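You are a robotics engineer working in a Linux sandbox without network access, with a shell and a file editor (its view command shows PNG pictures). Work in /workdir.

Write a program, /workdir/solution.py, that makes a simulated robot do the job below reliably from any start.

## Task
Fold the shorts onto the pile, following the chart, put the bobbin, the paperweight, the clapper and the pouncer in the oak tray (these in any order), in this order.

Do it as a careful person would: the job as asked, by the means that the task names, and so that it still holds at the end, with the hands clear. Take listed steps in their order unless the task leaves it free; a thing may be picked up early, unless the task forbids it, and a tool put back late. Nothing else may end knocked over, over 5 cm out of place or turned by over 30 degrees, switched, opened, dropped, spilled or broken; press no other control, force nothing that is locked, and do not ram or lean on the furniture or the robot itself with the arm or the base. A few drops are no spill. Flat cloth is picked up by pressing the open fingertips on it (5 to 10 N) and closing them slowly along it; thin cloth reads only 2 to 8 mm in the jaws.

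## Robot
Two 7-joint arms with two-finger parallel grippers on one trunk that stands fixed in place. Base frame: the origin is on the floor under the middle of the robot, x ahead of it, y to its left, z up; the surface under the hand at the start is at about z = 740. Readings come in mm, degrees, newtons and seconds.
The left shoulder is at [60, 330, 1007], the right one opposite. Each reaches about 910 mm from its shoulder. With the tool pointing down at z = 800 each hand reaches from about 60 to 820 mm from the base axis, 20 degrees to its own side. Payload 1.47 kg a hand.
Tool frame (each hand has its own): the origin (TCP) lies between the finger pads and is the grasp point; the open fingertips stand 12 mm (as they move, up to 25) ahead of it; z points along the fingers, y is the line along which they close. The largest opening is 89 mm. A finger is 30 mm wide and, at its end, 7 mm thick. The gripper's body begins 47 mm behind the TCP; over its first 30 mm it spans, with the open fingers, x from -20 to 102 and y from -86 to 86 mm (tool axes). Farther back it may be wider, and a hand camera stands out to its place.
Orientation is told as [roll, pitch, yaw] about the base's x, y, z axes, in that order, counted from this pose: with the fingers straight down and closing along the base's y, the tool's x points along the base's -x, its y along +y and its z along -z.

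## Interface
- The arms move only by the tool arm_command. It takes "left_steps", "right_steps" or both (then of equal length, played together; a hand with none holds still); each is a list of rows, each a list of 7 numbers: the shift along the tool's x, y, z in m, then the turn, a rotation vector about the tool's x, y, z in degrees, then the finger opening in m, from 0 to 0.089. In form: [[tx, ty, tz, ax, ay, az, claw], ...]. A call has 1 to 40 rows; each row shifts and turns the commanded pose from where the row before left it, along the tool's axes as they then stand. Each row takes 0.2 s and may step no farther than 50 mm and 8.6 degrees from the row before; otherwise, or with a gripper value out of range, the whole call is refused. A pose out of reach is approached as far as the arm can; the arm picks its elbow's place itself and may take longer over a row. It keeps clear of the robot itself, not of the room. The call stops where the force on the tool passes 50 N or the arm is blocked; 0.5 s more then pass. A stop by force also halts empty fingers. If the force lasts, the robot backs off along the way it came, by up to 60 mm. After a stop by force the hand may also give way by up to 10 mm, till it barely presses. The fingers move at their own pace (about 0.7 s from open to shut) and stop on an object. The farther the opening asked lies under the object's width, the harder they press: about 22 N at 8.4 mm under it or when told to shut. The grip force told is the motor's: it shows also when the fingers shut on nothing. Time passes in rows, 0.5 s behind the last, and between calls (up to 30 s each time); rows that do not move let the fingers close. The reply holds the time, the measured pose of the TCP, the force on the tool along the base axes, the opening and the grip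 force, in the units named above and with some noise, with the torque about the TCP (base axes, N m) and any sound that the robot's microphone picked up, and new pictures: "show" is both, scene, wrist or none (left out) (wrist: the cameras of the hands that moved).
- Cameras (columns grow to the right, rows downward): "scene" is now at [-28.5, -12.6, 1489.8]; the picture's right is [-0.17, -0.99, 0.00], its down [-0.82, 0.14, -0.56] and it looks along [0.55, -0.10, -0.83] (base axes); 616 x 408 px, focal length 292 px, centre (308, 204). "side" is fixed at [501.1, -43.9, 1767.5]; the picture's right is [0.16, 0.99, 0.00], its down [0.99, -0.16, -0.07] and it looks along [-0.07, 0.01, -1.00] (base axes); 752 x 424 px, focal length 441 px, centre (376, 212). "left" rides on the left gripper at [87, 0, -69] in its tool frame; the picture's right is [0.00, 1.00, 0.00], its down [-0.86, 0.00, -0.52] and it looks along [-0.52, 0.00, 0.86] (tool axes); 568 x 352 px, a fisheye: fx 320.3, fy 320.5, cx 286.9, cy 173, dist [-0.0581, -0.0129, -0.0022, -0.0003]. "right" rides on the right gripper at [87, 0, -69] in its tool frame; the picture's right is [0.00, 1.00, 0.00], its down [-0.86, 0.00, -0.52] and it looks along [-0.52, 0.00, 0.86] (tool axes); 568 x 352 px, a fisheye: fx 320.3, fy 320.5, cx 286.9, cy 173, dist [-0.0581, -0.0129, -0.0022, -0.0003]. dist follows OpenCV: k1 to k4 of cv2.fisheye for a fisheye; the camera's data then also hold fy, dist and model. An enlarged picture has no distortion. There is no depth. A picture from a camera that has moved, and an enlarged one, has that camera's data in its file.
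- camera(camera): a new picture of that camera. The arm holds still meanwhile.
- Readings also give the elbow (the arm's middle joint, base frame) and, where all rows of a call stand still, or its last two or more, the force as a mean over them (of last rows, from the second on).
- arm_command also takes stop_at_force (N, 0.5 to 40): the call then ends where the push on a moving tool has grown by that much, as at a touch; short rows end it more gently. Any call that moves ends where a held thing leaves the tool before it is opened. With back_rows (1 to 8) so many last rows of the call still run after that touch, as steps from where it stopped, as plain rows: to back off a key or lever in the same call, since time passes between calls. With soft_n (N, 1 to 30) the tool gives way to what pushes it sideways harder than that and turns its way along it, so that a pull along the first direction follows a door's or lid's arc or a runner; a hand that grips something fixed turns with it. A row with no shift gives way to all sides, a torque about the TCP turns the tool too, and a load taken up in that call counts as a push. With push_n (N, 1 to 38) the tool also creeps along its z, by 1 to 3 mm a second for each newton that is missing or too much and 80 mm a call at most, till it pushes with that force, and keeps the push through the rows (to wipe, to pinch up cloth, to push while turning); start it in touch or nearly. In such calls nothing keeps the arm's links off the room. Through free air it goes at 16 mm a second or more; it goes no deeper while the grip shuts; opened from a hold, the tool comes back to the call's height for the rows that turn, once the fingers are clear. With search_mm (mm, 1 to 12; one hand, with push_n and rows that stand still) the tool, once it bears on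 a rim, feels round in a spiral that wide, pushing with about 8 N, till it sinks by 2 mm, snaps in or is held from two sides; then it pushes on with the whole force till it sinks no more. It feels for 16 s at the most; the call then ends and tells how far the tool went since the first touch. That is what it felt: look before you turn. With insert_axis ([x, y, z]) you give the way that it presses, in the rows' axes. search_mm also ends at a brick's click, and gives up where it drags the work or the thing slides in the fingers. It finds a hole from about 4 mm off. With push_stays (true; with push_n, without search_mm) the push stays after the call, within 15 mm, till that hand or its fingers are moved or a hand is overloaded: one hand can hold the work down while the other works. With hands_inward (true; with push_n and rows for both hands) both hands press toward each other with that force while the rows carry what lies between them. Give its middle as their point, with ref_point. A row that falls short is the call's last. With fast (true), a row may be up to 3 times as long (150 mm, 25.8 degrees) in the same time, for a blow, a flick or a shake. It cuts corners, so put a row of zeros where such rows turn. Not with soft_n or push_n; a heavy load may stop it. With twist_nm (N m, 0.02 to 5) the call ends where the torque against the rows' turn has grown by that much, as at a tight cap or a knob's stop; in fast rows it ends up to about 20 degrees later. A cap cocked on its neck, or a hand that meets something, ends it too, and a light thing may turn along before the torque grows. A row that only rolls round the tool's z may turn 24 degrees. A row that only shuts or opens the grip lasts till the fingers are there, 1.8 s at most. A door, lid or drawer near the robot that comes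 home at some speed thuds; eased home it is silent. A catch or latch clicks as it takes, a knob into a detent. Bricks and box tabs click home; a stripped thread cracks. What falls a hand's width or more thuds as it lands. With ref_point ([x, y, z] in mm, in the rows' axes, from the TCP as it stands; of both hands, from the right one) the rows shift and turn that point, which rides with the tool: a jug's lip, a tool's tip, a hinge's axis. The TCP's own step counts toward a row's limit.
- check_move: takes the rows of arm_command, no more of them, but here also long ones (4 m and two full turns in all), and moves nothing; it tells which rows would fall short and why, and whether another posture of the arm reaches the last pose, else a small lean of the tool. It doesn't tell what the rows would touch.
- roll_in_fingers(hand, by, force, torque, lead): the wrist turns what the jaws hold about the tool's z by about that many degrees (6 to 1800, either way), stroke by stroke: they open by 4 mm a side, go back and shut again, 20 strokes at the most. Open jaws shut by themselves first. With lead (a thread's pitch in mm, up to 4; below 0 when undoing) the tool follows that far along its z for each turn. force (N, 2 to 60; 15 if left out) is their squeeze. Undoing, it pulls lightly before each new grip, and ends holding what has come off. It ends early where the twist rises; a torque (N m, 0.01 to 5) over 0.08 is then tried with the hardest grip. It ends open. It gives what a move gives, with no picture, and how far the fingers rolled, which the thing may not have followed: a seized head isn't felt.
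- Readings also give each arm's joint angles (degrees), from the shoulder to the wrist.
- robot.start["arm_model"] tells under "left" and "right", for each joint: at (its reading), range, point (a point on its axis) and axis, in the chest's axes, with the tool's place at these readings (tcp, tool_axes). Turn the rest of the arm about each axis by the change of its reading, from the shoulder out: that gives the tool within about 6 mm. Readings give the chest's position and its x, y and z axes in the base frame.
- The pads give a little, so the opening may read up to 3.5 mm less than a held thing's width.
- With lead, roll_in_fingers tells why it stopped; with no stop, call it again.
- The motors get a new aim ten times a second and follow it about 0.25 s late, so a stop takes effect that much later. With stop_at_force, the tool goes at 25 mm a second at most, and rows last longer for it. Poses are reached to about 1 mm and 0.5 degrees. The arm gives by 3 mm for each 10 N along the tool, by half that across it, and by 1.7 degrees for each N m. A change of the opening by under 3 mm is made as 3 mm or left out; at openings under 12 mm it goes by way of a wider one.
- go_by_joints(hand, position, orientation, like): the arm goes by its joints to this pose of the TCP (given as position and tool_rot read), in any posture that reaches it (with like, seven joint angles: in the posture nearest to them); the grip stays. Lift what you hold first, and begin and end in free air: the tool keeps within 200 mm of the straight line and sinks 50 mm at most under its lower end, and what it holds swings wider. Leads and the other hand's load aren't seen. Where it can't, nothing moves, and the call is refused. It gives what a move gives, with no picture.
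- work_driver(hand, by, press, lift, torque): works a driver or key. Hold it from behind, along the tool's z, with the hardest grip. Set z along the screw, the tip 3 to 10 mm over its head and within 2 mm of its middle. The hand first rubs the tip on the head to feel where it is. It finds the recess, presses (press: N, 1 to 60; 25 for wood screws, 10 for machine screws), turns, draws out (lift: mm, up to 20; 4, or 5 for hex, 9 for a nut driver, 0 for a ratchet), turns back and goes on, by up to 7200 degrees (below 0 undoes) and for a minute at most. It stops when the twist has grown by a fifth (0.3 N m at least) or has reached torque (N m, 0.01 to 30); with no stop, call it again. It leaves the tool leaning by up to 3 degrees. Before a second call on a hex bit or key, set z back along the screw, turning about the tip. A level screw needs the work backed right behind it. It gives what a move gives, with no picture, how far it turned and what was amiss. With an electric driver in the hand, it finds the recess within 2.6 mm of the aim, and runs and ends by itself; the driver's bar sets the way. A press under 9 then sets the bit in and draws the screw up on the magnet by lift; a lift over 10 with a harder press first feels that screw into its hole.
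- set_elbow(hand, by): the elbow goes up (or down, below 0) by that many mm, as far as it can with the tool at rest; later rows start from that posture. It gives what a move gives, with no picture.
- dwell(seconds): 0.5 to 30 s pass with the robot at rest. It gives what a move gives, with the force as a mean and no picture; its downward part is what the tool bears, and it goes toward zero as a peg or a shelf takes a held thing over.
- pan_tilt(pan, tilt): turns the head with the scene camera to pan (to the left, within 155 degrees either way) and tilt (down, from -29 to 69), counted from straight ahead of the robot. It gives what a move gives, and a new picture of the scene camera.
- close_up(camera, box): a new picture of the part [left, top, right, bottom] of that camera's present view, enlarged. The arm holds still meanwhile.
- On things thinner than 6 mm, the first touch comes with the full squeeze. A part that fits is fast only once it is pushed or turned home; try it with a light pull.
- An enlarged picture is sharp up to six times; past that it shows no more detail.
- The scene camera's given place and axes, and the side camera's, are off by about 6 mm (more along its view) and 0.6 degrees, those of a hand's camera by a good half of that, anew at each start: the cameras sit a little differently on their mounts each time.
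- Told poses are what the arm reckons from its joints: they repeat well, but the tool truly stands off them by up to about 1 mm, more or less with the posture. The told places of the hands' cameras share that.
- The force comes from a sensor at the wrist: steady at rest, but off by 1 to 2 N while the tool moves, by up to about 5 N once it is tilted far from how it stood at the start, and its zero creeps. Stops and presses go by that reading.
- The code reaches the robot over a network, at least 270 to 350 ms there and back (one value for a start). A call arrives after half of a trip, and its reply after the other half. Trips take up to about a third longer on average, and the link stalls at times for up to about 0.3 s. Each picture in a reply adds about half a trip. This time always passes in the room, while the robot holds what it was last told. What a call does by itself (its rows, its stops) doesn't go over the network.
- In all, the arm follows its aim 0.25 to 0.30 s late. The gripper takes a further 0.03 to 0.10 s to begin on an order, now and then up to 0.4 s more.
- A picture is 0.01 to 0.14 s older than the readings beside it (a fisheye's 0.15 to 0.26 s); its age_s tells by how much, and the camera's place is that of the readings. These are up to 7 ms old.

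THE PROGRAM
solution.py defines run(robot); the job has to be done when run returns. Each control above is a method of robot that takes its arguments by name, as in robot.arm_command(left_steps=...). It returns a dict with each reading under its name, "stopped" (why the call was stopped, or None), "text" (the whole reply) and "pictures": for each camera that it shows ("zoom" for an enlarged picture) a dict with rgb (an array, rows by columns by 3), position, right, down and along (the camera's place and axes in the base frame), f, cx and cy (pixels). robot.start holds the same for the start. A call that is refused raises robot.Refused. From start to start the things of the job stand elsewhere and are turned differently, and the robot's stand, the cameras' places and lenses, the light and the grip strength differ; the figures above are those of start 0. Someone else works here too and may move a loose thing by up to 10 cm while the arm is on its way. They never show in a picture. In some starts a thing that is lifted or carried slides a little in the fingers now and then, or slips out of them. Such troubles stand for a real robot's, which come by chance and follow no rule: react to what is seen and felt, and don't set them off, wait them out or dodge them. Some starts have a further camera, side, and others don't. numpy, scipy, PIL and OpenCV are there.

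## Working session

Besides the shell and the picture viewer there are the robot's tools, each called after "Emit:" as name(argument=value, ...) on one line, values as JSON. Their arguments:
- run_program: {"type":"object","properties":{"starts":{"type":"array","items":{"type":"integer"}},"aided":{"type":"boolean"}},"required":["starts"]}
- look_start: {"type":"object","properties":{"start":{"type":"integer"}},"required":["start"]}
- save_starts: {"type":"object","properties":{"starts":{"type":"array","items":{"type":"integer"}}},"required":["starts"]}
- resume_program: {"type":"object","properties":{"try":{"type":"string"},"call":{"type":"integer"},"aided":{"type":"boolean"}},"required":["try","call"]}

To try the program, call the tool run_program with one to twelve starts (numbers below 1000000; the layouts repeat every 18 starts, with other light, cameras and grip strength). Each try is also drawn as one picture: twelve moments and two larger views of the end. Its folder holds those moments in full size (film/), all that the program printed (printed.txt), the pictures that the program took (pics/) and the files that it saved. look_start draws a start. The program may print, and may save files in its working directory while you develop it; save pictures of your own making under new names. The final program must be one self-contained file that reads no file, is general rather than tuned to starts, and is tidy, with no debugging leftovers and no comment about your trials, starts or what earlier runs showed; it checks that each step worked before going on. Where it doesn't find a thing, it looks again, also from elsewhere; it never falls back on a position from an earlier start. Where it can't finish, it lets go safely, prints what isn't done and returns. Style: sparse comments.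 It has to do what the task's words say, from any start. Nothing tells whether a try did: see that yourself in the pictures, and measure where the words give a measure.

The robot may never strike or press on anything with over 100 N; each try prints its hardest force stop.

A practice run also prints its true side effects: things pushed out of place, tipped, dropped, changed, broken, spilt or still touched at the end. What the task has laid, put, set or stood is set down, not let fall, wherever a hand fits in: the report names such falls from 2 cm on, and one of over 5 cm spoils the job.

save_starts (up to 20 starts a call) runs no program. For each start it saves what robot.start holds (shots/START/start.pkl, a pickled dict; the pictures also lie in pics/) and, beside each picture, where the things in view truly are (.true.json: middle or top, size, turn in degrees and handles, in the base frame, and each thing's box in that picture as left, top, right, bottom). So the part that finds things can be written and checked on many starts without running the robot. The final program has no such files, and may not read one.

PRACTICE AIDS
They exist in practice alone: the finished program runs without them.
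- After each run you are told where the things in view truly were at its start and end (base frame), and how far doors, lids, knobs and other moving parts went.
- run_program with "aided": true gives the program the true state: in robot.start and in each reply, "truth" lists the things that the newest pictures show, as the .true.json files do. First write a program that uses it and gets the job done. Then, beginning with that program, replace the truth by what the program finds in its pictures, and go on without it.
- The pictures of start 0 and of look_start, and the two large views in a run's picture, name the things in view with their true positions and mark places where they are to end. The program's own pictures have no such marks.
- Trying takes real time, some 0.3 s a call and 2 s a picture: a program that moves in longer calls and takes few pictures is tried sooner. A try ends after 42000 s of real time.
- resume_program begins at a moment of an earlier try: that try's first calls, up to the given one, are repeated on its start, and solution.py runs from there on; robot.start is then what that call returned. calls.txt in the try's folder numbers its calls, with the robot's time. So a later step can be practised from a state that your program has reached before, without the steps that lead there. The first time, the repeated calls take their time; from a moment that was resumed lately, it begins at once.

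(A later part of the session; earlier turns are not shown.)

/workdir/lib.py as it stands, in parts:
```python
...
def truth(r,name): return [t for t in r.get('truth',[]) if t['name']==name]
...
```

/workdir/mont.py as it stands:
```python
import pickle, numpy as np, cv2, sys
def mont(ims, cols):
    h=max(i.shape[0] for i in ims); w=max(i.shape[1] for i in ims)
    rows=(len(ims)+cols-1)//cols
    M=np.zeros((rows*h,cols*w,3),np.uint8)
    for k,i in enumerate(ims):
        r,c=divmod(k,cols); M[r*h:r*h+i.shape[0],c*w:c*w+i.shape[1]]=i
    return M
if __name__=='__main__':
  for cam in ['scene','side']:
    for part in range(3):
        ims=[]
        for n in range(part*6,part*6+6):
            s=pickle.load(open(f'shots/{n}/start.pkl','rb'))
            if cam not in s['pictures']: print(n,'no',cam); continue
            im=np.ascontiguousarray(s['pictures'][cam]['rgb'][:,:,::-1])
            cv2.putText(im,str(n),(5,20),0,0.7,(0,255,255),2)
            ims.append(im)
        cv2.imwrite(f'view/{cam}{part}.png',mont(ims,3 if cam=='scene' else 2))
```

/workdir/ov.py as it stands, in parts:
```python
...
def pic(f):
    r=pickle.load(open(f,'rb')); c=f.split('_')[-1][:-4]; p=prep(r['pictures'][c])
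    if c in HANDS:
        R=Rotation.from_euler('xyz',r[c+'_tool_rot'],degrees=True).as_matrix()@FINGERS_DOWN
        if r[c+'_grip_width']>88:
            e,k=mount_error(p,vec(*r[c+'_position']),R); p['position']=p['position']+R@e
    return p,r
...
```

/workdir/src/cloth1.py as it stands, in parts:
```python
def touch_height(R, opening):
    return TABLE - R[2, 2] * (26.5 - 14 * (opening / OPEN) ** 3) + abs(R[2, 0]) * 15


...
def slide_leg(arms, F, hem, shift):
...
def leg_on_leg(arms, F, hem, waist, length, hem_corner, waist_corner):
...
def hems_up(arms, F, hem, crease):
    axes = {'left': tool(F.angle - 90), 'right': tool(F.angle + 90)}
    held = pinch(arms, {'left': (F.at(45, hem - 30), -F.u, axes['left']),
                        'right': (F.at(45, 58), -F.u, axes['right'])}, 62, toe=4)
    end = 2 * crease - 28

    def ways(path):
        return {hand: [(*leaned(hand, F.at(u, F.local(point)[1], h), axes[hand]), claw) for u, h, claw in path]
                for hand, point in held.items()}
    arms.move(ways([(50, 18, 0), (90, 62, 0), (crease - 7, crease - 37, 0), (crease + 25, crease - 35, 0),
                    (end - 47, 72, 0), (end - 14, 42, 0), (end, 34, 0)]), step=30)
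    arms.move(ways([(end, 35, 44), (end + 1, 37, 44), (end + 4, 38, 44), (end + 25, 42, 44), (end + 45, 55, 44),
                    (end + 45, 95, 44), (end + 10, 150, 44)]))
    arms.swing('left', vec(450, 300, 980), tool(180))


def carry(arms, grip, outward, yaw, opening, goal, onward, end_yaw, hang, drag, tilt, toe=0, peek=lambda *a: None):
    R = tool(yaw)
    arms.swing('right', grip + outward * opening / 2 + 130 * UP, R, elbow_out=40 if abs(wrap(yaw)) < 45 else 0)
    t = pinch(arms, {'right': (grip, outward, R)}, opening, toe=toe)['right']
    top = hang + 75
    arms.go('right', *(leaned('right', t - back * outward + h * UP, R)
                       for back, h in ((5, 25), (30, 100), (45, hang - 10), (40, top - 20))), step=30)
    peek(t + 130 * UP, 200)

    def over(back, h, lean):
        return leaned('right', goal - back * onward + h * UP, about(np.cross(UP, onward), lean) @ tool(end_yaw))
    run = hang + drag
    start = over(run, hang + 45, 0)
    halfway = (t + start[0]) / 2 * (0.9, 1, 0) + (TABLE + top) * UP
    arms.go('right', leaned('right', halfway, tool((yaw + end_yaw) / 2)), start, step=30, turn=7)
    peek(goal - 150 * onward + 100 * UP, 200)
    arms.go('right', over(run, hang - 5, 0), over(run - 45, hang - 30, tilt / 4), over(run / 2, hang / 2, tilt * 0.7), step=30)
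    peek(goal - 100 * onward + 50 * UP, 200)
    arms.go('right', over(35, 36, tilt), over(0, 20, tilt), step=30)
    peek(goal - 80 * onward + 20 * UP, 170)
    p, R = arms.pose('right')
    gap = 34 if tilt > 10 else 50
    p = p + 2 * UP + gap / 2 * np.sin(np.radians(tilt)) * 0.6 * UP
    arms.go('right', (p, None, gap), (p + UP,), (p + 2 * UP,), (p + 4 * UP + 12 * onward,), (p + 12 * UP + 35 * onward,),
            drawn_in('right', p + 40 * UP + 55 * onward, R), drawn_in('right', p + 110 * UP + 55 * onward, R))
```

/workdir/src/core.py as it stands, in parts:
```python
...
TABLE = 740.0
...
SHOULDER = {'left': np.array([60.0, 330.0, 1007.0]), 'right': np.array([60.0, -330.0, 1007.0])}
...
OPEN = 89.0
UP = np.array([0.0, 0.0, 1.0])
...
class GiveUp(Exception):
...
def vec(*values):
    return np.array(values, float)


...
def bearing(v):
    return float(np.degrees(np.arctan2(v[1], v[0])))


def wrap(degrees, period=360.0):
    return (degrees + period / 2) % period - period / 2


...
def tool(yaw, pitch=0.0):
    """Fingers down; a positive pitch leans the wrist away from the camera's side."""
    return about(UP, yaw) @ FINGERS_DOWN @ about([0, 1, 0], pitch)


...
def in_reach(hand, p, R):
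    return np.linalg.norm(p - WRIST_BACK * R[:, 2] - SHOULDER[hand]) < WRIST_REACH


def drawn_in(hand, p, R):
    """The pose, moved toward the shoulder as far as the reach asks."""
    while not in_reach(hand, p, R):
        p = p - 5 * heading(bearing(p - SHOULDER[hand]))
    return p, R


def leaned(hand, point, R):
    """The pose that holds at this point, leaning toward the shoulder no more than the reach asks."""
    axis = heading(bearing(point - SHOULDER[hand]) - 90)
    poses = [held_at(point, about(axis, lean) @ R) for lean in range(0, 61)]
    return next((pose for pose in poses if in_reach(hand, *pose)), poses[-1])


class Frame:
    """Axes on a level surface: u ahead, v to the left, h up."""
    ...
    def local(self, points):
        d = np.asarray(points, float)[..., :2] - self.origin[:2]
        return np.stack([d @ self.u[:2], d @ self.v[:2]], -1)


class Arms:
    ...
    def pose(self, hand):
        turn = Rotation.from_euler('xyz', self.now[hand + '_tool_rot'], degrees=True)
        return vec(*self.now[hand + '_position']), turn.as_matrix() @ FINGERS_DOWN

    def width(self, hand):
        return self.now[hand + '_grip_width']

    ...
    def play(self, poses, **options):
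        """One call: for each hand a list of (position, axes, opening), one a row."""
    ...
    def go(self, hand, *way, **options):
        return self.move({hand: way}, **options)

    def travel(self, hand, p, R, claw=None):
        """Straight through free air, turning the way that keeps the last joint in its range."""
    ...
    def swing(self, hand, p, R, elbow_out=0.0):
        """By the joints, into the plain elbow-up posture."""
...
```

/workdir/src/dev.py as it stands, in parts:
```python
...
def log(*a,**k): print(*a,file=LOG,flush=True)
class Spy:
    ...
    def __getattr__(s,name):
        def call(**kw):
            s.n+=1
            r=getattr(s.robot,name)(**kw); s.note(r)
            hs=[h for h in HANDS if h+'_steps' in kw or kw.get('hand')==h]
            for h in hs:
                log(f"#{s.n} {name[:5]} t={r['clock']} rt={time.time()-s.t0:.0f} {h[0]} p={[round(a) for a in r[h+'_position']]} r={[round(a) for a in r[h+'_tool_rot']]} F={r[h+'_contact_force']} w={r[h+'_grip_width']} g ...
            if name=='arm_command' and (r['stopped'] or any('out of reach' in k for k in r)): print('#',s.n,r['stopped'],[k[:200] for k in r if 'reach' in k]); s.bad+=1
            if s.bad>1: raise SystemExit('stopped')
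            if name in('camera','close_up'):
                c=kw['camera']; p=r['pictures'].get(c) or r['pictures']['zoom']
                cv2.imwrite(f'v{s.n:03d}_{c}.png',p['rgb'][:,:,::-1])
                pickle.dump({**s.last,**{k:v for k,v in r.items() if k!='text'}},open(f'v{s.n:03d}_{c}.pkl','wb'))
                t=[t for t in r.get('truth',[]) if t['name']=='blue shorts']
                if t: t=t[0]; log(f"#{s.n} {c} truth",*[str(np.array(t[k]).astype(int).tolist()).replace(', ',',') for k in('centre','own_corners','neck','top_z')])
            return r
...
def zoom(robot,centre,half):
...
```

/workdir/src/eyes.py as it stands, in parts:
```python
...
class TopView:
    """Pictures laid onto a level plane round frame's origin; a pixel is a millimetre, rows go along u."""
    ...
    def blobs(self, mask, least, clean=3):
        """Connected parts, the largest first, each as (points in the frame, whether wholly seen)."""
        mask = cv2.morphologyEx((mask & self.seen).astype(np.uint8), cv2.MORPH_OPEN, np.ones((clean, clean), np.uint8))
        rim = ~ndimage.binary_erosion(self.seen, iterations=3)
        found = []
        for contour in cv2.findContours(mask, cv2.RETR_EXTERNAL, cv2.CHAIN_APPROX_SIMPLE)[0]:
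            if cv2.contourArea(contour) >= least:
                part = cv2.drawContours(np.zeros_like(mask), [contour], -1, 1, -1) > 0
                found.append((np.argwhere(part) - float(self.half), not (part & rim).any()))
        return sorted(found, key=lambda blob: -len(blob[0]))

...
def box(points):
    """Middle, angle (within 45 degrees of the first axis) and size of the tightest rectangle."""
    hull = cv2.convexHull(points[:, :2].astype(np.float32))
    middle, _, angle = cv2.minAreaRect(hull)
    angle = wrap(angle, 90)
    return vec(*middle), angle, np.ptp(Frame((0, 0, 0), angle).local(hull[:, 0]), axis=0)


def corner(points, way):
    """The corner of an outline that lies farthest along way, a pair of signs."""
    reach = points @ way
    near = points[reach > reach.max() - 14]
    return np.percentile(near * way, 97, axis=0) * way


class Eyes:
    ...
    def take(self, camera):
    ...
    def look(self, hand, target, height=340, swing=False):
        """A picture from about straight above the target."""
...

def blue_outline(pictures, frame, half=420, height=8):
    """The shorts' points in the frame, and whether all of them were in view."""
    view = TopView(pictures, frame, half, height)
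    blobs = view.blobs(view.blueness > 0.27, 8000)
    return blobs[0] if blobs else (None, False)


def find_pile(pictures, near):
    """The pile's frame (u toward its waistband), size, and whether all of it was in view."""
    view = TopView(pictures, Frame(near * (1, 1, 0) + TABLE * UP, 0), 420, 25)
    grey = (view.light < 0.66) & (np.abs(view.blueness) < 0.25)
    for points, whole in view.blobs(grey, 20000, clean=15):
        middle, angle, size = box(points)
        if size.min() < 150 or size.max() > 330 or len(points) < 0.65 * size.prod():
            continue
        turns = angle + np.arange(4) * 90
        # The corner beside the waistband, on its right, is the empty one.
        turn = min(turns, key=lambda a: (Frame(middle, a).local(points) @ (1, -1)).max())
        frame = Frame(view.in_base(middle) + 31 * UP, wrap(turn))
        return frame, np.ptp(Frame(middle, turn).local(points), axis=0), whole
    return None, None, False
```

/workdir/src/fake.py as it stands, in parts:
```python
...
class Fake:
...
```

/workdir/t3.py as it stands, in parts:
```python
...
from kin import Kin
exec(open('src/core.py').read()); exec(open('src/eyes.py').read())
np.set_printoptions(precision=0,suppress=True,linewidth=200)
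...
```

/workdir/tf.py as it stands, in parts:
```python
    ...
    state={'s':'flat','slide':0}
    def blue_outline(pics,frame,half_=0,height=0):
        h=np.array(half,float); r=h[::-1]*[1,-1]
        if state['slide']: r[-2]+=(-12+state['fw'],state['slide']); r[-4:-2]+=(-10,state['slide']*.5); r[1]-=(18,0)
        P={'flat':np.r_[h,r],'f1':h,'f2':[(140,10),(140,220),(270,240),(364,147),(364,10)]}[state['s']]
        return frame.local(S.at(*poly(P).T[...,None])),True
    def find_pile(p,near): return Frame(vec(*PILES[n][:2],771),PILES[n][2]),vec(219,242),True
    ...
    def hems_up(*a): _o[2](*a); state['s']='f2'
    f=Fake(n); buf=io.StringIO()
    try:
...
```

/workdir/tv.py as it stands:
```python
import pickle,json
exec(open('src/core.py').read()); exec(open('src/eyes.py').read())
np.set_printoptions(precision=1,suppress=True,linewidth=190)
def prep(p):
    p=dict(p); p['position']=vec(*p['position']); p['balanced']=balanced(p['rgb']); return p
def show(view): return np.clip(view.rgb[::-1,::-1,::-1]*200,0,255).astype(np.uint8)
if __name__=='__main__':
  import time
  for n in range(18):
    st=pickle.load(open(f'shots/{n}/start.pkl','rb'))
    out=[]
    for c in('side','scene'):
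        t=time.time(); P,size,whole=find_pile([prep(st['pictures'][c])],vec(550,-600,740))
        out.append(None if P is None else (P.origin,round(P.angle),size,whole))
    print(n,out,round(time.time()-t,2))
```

```bash
cd /workdir; python3 - <<'E'
import cv2,numpy as np,glob
rows=[]
for n in (13,6,5,4):
    fs=sorted(glob.glob(f'runs/013_start{n}/v*_scene.png'))[1:]
    rows.append(np.hstack([cv2.resize(cv2.imread(f),(340,225)) for f in fs]))
cv2.imwrite('view/s.png',np.vstack(rows))
E
for n in 1 3 10 5 13 15 2 4 9 6; do echo $n $(grep -E "^(slid|fold1|fold2)" runs/013_start$n/log.txt | sed 's/array//g' | cut -c1-150) $(grep truth runs/013_start$n/log.txt | tail -1 | awk '{print $NF}') maxey $(grep " l p=" runs/013_start$n/log.txt | grep -o "ey=[-0-9]*" | cut -c4- | sort -n | tail -1); done
```

```text
1 slid [ 264.6 -298.5 740. ] [ 582.8 -388.6 740. ] fold1 [-9. 5.] [371. 243.] 69111 True [([ 4., 243.]), ([-9., 37.]), ([365., 147.]), ([371., 5.])] fold2 [159. 5.] [364. 242.] [251.8 113.4] 40852 False 816 maxey 436
3 slid [ 273. -308.5 740. ] [ 587. -392.5 740. ] fold1 [-4. 6.] [373. 248.] 68941 False [([ 2. , 247.6]), ([-4., 35.]), ([364., 150.]), ([372., 6.])] fold2 [161. 9.] [368. 240.] [254.2 116.2] 40364 False 816 maxey 392
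10 slid [ 239.8 -285.1 740. ] [ 563.5 -380.6 740. ] fold1 [-8. 8.] [370. 247.] 70073 True [([ -2.9, 246.9]), ([-8., 41.]), ([368., 155.]), ([370., 8.])] fold2 [148. 11.] [366. 248.] [246.6 117.4] 43103 False 816 maxey 348
5 slid [ 250.9 -291.4 740. ] [ 586.6 -340.9 740. ] fold1 [-18. -3.] [357. 247.] 69359 True [([ -1., 246.]), ([-17., 32.]), ([355., 142.]), ([357., -3.])] fold2 [152. -1.] [351. 238.] [246.4 112.6] 40476 False 809 maxey 419
13 slid [ 236.7 -290.6 740. ] [ 603. -297.2 740. ] fold1 [-2. 3.] [374. 245.] 70695 True [([ 3., 243.]), ([-1., 28.]), ([368., 145.]), ([374., 3.])] fold2 [168. 3.] [368. 232.] [260. 110.4] 39173 False 806 maxey 363
15 slid [ 309. -364.5 740. ] [ 633. -439.5 740. ] fold1 [-10. 13.] [369. 245.] 68680 True [([ -9., 244.]), ([-4., 34.]), ([362., 161.]), ([369., 13.])] fold2 [160. 14.] [363. 237.] [254.1 119.5] 39951 False 821 maxey 349
2 slid [ 389.8 -381.5 740. ] [ 753.8 -398. 740. ] fold1 [-1. 7.] [379. 239.] 69058 True [([ 1., 239.]), ([ 2., 30.]), ([373., 150.]), ([379., 7.])] fold2 [155. 7.] [373. 233.] [253.5 110.1] 42032 True 817 maxey 345
4 slid [ 374.6 -396.9 740. ] [ 745.6 -396.4 740. ] fold1 [-3. 8.] [373. 241.] 67589 True [([ -2., 241.]), ([-1., 34.]), ([367., 150.]), ([373., 8.])] fold2 [157. 9.] [365. 240.] [251.6 115.9] 40159 True 817 maxey 379
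9 slid [ 382.6 -390.4 740. ] [ 752.6 -394.4 740. ] fold1 [-1. 15.] [373. 253.] 70714 True [([ 1., 252.]), ([-0., 32.]), ([372., 154.]), ([373., 15.])] fold2 [159. 17.] [367. 249.] [253.7 122. ] 40807 True 812 maxey 385
6 slid [ 283.7 -229. 740. ] [ 642.7 -244.5 740. ] fold1 [ -1. -15.] [373. 210.] 70968 True [([ -1., 210.]), ([2., 2.]), ([362., 142.]), ([373., -14.])] fold2 [166. -17.] [367. 205.] [261.3 89.4] 39908 True 821 maxey 333
```

View /workdir/view/s.png

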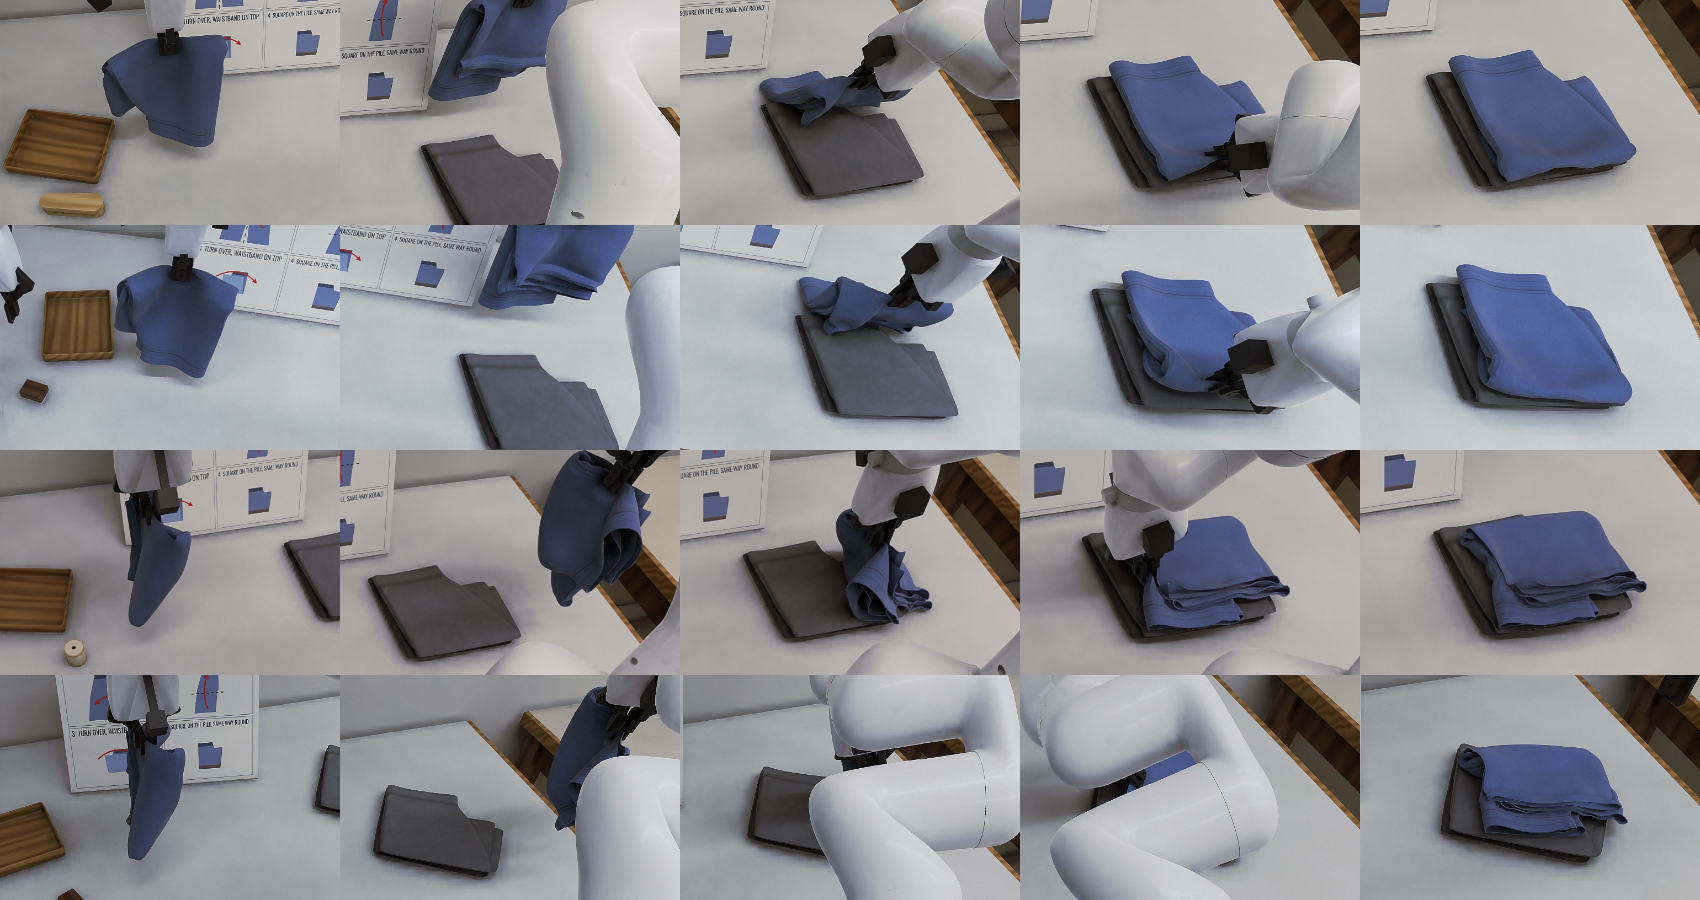

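```bash
cd /workdir; cat > pl.py <<'E'
import sys,pickle,glob
from ov import *
for d in sys.argv[1:]:
    f=sorted(glob.glob(f'runs/{d}/v*_right.pkl'))[0]; p,r=pic(f)
    T=sorted([t for t in r['truth'] if 'grey' in t['name']],key=lambda t:-t['centre'][2])
    P,size,whole=find_pile([p],vec(*T[0]['centre']))
    U=Frame(vec(*T[0]['centre']),T[0]['yaw']+90)
    print(d,'mine in upper frame',U.local(P.origin).round(),round(wrap(P.angle-U.angle),1),size.round(),whole,'lower',U.local(T[1]['centre']).round(),T[1]['yaw']-T[0]['yaw'])
E
python3 pl.py $(cd runs; ls -d 013*); grep -E "^(shorts|coarse)|truth" runs/013_start6/log.txt | head -9 | cut -c1-200; python3 - <<'E'
from ov import *
ims=[]
for n in (1,4,9,15):
    f=sorted(glob.glob(f'runs/013_start{n}/v*_right.pkl'))[0]; p,r=pic(f)
    T=sorted([t for t in r['truth'] if 'grey' in t['name']],key=lambda t:-t['centre'][2])
    v=TopView([p],Frame(vec(*T[0]['centre'][:2],740),T[0]['yaw']+90),170,31); im=np.clip(v.rgb[::-1,::-1,::-1]**0.6*255,0,255).astype(np.uint8).copy()
    cv2.rectangle(im,(170-121,170-110),(170+121,170+110),(0,0,255),1); ims.append(im)
cv2.imwrite('view/s.png',np.hstack(ims))
E
```

```text
013_start1 mine in upper frame [-0.  6.] -2.7 [216. 235.] True lower [-5. 10.] -3.0
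013_start10 mine in upper frame [1. 7.] -3.0 [216. 234.] True lower [-4. -2.] -3.0
013_start11 mine in upper frame [ 6. 12.] -0.5 [228. 248.] True lower [-5.  3.] -3.0
013_start13 mine in upper frame [-1.  6.] -2.5 [216. 235.] True lower [-3.  0.] -2.0
013_start15 mine in upper frame [3. 6.] -1.2 [217. 235.] True lower [-2. 13.] -3.0
013_start2 mine in upper frame [1. 7.] -1.1 [214. 234.] True lower [-3. -2.] -2.0
013_start3 mine in upper frame [1. 5.] -1.8 [217. 235.] True lower [-4. 10.] -2.0
013_start4 mine in upper frame [-4.  5.] -1.1 [223. 234.] True lower [-1. 24.] -3.0
013_start5 mine in upper frame [-2. 11.] -3.0 [216. 238.] True lower [-4. -1.] -2.0
013_start6 mine in upper frame [2. 5.] -2.1 [217. 234.] True lower [-2.  3.] -3.0
013_start8 mine in upper frame [-1.  8.] -2.0 [214. 233.] True lower [-4.  0.] -3.0
013_start9 mine in upper frame [ 2. 13.] -2.5 [216. 237.] True lower [-8. 20.] -3.0
#1 scene truth [484,-100,743] [[303,140,748],[303,-340,748],[667,-248,748],[666,45,752]] [667,-100,742] 759
coarse [ 297. -100.  740.] True
#4 right truth [484,-100,743] [[303,140,748],[303,-340,748],[667,-248,748],[666,45,752]] [667,-100,742] 759
#6 right truth [484,-100,743] [[303,140,748],[303,-340,748],[667,-248,748],[666,45,752]] [667,-100,742] 759
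#8 right truth [484,-100,743] [[303,140,748],[303,-340,748],[667,-248,748],[666,45,752]] [667,-100,742] 759
shorts [304.  -70.9 740. ] 0.24077087373578365 209.95238150590242 147.0008503376766 363.66214059206106 False
#13 right truth [481,-76,745] [[303,141,746],[282,-227,746],[638,-247,745],[666,45,751]] [666,-100,742] 776
#15 right truth [481,-76,745] [[303,141,746],[282,-227,746],[638,-247,745],[666,45,751]] [666,-100,742] 776
#27 right truth [485,15,747] [[303,142,742],[304,129,752],[659,64,754],[667,47,746]] [666,-80,760] 772
```

View /workdir/view/s.png

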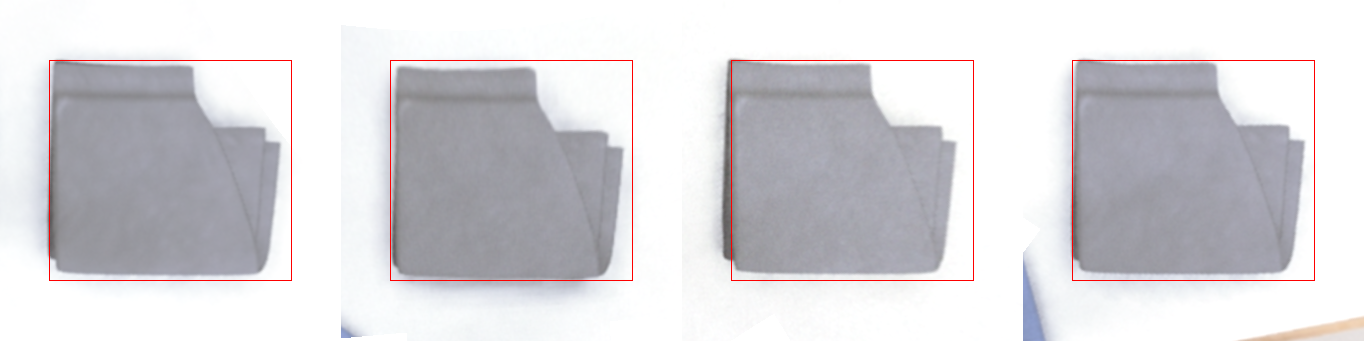

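```bash
cd /workdir; python3 - <<'E'
s=open('src/eyes.py').read()
s=s.replace('''each as (points in the frame, whether wholly seen).''','''each as its points in the frame and those of them at the view's rim.''')
s=s.replace("found.append((np.argwhere(part) - float(self.half), not (part & rim).any()))","found.append([np.argwhere(m) - float(self.half) for m in (part, part & rim)])")
a=s.index('def blue_outline'); b=s.index('def find_pile')
s=s[:a].rstrip()+'''

    def shorts(self, frame, targets, level=8, swing=False):
        """The shorts' points in the frame; looks on where their outline runs out of the view."""
        pictures = [self.look('right', frame.at(*target), 320, swing and i == 0) for i, target in enumerate(targets)]
        for _ in range(4):
            points, cut = blue_outline(pictures, frame, level)
            if not len(cut):
                break
            pictures.append(self.look('right', frame.at(*cut[len(cut) // 2]), 320))
        return points


def blue_outline(pictures, frame, level=8):
    view = TopView(pictures, frame, 520, level)
    blobs = view.blobs(view.blueness > 0.27, 8000)
    if not blobs:
        raise GiveUp('the shorts are not in sight')
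    return blobs[0]


'''+s[b:]
s=s.replace("for points, whole in view.blobs(grey","for points, cut in view.blobs(grey").replace("axis=0), whole","axis=0), not len(cut)")
open('src/eyes.py','w').write(s)

s=open('src/cloth1.py').read()
s=s.replace("""    arms.go('right', *(leaned('right', t - back * outward + h * UP, R)
                       for back, h in ((5, 25), (30, 100), (45, hang - 10), (40, top - 20))), step=30)""","""    arms.go('right', *(leaned('right', t - back * outward + h * UP - vec(near, 0, 0), R)
                       for back, h, near in ((5, 25, 0), (30, 100, 5), (45, hang - 10, 20), (30, top - 20, 45))), step=30)""")
s=s.replace("F.at(45, hem - 30)","F.at(45, hem - 42)")
open('src/cloth1.py','w').write(s)
E
cat > src/things0.py <<'E'


THINGS = {'clapper': (38, 118, 32, 8), 'paperweight': (42, 42, 36, 4), 'pouncer': (36, 48, 26, 5), 'bobbin': (38, 38, 40, 10)}
SPOTS = ({'clapper': (0, -33), 'paperweight': (0, 31), 'pouncer': (54, 31), 'bobbin': (-56, 31)},
         {'clapper': (0, -52), 'paperweight': (0, 6), 'pouncer': (33, 54), 'bobbin': (-39, 52)})


def rect(t):
    a, b = t['size'][:2]
    g = np.stack(np.meshgrid(np.linspace(-a / 2, a / 2, 20), np.linspace(-b / 2, b / 2, 20)), -1).reshape(-1, 2)
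    if a == b:
        g = g[np.linalg.norm(g, axis=1) <= a / 2 + 0.1]
    return Frame(vec(*t['centre']), t['yaw']).at(g[:, :1], g[:, 1:])


def grip_pose(point, R, tips):
    p = point - R[:, 2] * 12
    p[2] = touch_height(R, 40) + tips
    return p, R


def things(robot, arms, eyes, F):
    arms.swing('right', vec(430, -420, 1020), tool(170))
    eyes.look('left', F.at(280, 380), 340, swing=True)
    eyes.look('left', F.at(80, 400), 340)
    eyes.take('scene')
    for name, (across, along, tall, tips) in THINGS.items():
        t = robot.truth['oak tray']
        eyes.look('left', vec(*t['centre'][:2], TABLE), 290)
        t = robot.truth['oak tray']
        out = bearing(vec(*t['centre']) - SHOULDER['left'])
        T = Frame(vec(*t['centre'][:2], TABLE), out + wrap(t['yaw'] - out, 90))
        spot = T.at(*SPOTS[abs(wrap(t['yaw'] - T.angle, 180)) > 45][name])
        pitch = next(a for a in range(0, 40) if in_reach('left', spot + 90 * UP, tool(T.angle + 180, a)))
        t = robot.truth[name]
        at = vec(*t['centre'][:2], TABLE)
        others = np.concatenate([rect(robot.truth[k]) for k in (*THINGS, 'oak tray') if k != name])
        natural = bearing(at - SHOULDER['left']) + 180
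        if name == 'clapper':
            yaws = [natural + wrap(t['yaw'] - natural, 180)]
        elif name == 'pouncer':
            yaws = [natural + wrap(t['yaw'] + 90 - natural, 180)]
        else:
            yaws = natural + np.arange(-75, 76, 15)

        def room(yaw):
            d = np.abs(np.abs(Frame(at, yaw).local(others)) - (0, across / 2 + 17)) - (15, 6)
            return min(np.linalg.norm(np.maximum(d, 0), axis=1).min(), 20) - abs(yaw - natural) / 50
        yaw = max(yaws, key=room)
        log(name, 'room', room(yaw), 'pitch', pitch)
        p, R = grip_pose(at, tool(yaw, pitch), tips)
        arms.travel('left', p + 125 * UP, R, OPEN)
        eyes.take('left')
        arms.go('left', (p + 45 * UP, R, across + 24))
        arms.go('left', (p,), stop_at_force=8)
        arms.play({'left': [(*arms.pose('left'), w) for w in (across + 10, across, 0, 0)]})
        arms.go('left', (p + 20 * UP,), (p + 58 * UP,), step=25)
        q, Q = grip_pose(spot, tool(T.angle + 180, pitch), tips + 4)
        arms.travel('left', q + 54 * UP, Q)
        eyes.take('left')
        arms.go('left', (q + 25 * UP,))
        arms.go('left', (q - 4 * UP,), step=4, stop_at_force=4)
        q, w = arms.pose('left')[0], arms.width('left')
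        arms.go('left', (q, None, w + 11), (q,), (q + 25 * UP,), (q + 62 * UP,))
    eyes.look('left', T.origin, 290)
    arms.travel('left', vec(420, 330, 1020), tool(180))
    zoom(robot, T.origin, 130)
E
cat > src/e9.py <<'E'
VAR={1:dict(k='A',d=50,tilt=35,drag=50),3:dict(k='A',d=42,tilt=20,drag=80),5:dict(k='A',d=42,tilt=40,drag=60,du=8),7:dict(k='A',d=50,tilt=30,drag=100,du=-10),
 0:dict(k='A',d=36,tilt=30,drag=70,toe=4),17:dict(k='A',d=45,tilt=30,drag=70),
 4:dict(k='C',d=35,tilt=35,drag=80),9:dict(k='C',d=30,tilt=30,drag=60,dv=12),6:dict(k='C',d=35,tilt=42,drag=80),12:dict(k='C',d=28,tilt=30,drag=80,dv=8)}
def run(robot):
    import os
    V=VAR.get(globals().get('n',None) if 'Fake' in globals() else int(os.getcwd().split('start')[-1]),VAR[17])
    robot=Spy(robot); arms=Arms(robot); eyes=Eyes(arms)
    scene=eyes.take('scene'); G=Frame(vec(500,-200,TABLE),0)
    pts,cut=blue_outline([scene],G)
    lo,hi=pts.min(0),pts.max(0); G=Frame(G.at(lo[0],(lo[1]+hi[1])/2),0); log('coarse',G.origin,len(cut))
    P,size,whole=find_pile([scene],vec(550,-600,TABLE))
    arms.travel('left',vec(430,300,1020),tool(140))
    P,size,whole=find_pile([eyes.look('right',P.origin,360,swing=True)],P.origin); log('pile',P.origin,P.angle,size,whole,eyes.errors)
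    P=Frame(P.at(0,-3),P.angle+1.5)
    pts=eyes.shorts(G,[(280,0),(70,0)])
    hl,hr,wl,wr=(corner(pts,w) for w in((-1,1),(-1,-1),(1,1),(1,-1)))
    F=Frame(G.at(*(hl+hr)/2),G.angle+bearing(hl-hr+wl-wr)-90)
    hem,waist,length=np.linalg.norm(hl-hr)/2,np.linalg.norm(wl-wr)/2,np.linalg.norm(wl+wr-hl-hr)/2
    log('shorts',F.origin,F.angle,hem,waist,length)
    H,W=G.at(*hr),G.at(*wr)
    slide=max(100,np.interp(H[0],(250,300,350),(-305,-360,-392))-H[1])
    slide_leg(arms,F,hem,slide*F.v+np.interp(H[0],(250,350),(22,8))*F.u)
    pts=eyes.shorts(F,[(280,-30),(60,-10)])
    H,W=F.at(*corner(pts,(-1,-1))),F.at(*corner(pts,(1,-1))); log('slid',H,W)
    leg_on_leg(arms,F,hem,waist,length,H,W)
    pts=eyes.shorts(F,[(270,110),(80,120)],swing=True)
    log('fold1',pts.min(0),pts.max(0),len(pts),[corner(pts,w) for w in((-1,1),(-1,-1),(1,1),(1,-1))])
    arms.go('right',(F.at(20,30,130),tool(F.angle+90),62))
    hems_up(arms,F,hem,155 if V['k']=='C' else 142)
    pts=eyes.shorts(F,[(240,115)],15)
    log('fold2',pts.min(0),pts.max(0),pts.mean(0),len(pts))
    cu,cv=pts.mean(0); mu=(pts[:,0].min()+pts[:,0].max())/2; d=V['d']; peek=lambda c,h:zoom(robot,c,h)
    if V['k']=='A':
        u=cu-4+V.get('du',0); edge=pts[np.abs(pts[:,0]-u)<15][:,1].min()
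        carry(arms,F.at(u,edge+d),-F.v,F.angle+180,d+22,P.at(u-mu,122-d),P.v,P.angle+180,230-d+8,V['drag'],V['tilt'],V.get('toe',0),peek)
    else:
        v=cv-3+V.get('dv',0); edge=pts[np.abs(pts[:,1]-v)<15][:,0].min()
        carry(arms,F.at(edge+d+5,v),-F.u,F.angle+270,d+25,P.at(-121+d,14-V.get('dv',0)),-P.u,P.angle+90,190,V['drag'],V['tilt'],0,peek)
    pts=eyes.shorts(P,[(0,0)],swing=True)
    log('laid',pts.min(0),pts.max(0),box(pts)); print('laid',pts.min(0),pts.max(0))
    arms.go('right',drawn_in('right',P.at(-150,-100,300),tool(190)))
    zoom(robot,P.origin,170)
    things(robot,arms,eyes,F)
E
python3 - <<'E'
d=open('src/dev.py').read()
d=d.replace("if name=='arm_command' and (r['stopped'] or","if name=='arm_command' and ((r['stopped'] and 'stop_at_force' not in kw) or").replace("s.bad>1","s.bad>3")
open('src/dev.py','w').write(d)
s=open('tf.py').read()
s=s.replace("def blue_outline(pics,frame,half_=0,height=0)","def blue_outline(pics,frame,level=0)").replace("[...,None])),True","[...,None])),[]").replace("f=Fake(n);","f=Fake(n,[t for t in T.values() if 'centre' in t and t['name']!='blue shorts']);")
open('tf.py','w').write(s)
E
cat src/core.py src/eyes.py src/cloth1.py src/things0.py src/dev.py src/e9.py > solution.py; python3 tf.py 1 3 5 7 0 17 4 9 6 12 15 13 2>&1 | cut -c1-300
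```

```text
1 [ 253. -250.] t 211 calls 117 gap 140 33 y 447 3 J7 167 []
3 [ 253. -250.] t 213 calls 117 gap 140 33 y 458 103 J7 167 []
5 [ 253. -200.] t 213 calls 117 gap 140 31 y 504 90 J7 163 []
Traceback (most recent call last):
  File "/workdir/tf.py", line 26, in <module>
    with contextlib.redirect_stdout(buf): run(f)
                                          ~~~^^^
  File "<string>", line 603, in run
  File "<string>", line 481, in things
KeyError: 'oak tray'
```

```bash
cd /workdir; sed -i 's/F.at(45, hem - 42)/F.at(45, hem - 40)/; s/F.at(45, 58)/F.at(45, 51)/' src/cloth1.py
cat src/core.py src/eyes.py src/cloth1.py src/things0.py src/dev.py src/e9.py > solution.py; python3 tf.py 0 17 9 6 12 15 13 2>&1 | cut -c1-300; python3 tf.py 5 | grep -E "^#(8[6-9]|9[0-1]) " | cut -c1-200
```

```text
0 [ 303. -200.] t 215 calls 117 gap 149 33 y 402 112 J7 156 []
Traceback (most recent call last):
  File "/workdir/tf.py", line 26, in <module>
    with contextlib.redirect_stdout(buf): run(f)
                                          ~~~^^^
  File "<string>", line 603, in run
  File "<string>", line 481, in things
KeyError: 'oak tray'
#86 arm_c t=170.4 rt=1 l p=[588,158,769] r=[0,0,168] F=[0,0,0] w=3 g=0 q=[29,32,-12,107,9,40,0] ey=0  
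#87 arm_c t=172.1 rt=1 l p=[588,158,831] r=[0,0,168] F=[0,0,0] w=14.0 g=0 q=[30,26,-13,106,7,48,0] ey=0  
#88 arm_c t=174.2 rt=1 l p=[482,187,923] r=[0,34,161] F=[0,0,0] w=89.0 g=0 q=[29,-16,-14,156,-17,5,13] ey=0  
#90 arm_c t=177.5 rt=1 l p=[278,247,895] r=[0,0,88] F=[0,0,0] w=89.0 g=0 q=[48,-52,-28,165,-24,64,-50] ey=0  
```

```bash
cd /workdir; python3 - <<'E'
s=open('tf.py').read()
s=s.replace("    state={","    T.setdefault('oak tray',{'name':'oak tray','centre':[765,100,752],'size':[190,150,25],'yaw':-100})\n    state={")
open('tf.py','w').write(s)
E
python3 tf.py 7 17 9 6 12 15 13 2>&1 | cut -c1-300
```

```text
7 [ 403. -250.] t 214 calls 117 gap 143 21 y 392 59 J7 149 []
17 [ 403. -250.] t 214 calls 117 gap 143 21 y 392 59 J7 149 []
9 [ 403. -250.] t 213 calls 117 gap 143 21 y 480 90 J7 149 []
6 [ 303. -100.] t 218 calls 117 gap 149 31 y 506 103 J7 157 []
12 [ 303. -150.] t 212 calls 117 gap 149 31 y 418 64 J7 151 []
15 [ 303. -300.] t 212 calls 117 gap 149 31 y 427 59 J7 161 []
13 [ 253. -150.] t 217 calls 117 gap 149 31 y 479 77 J7 155 []
```

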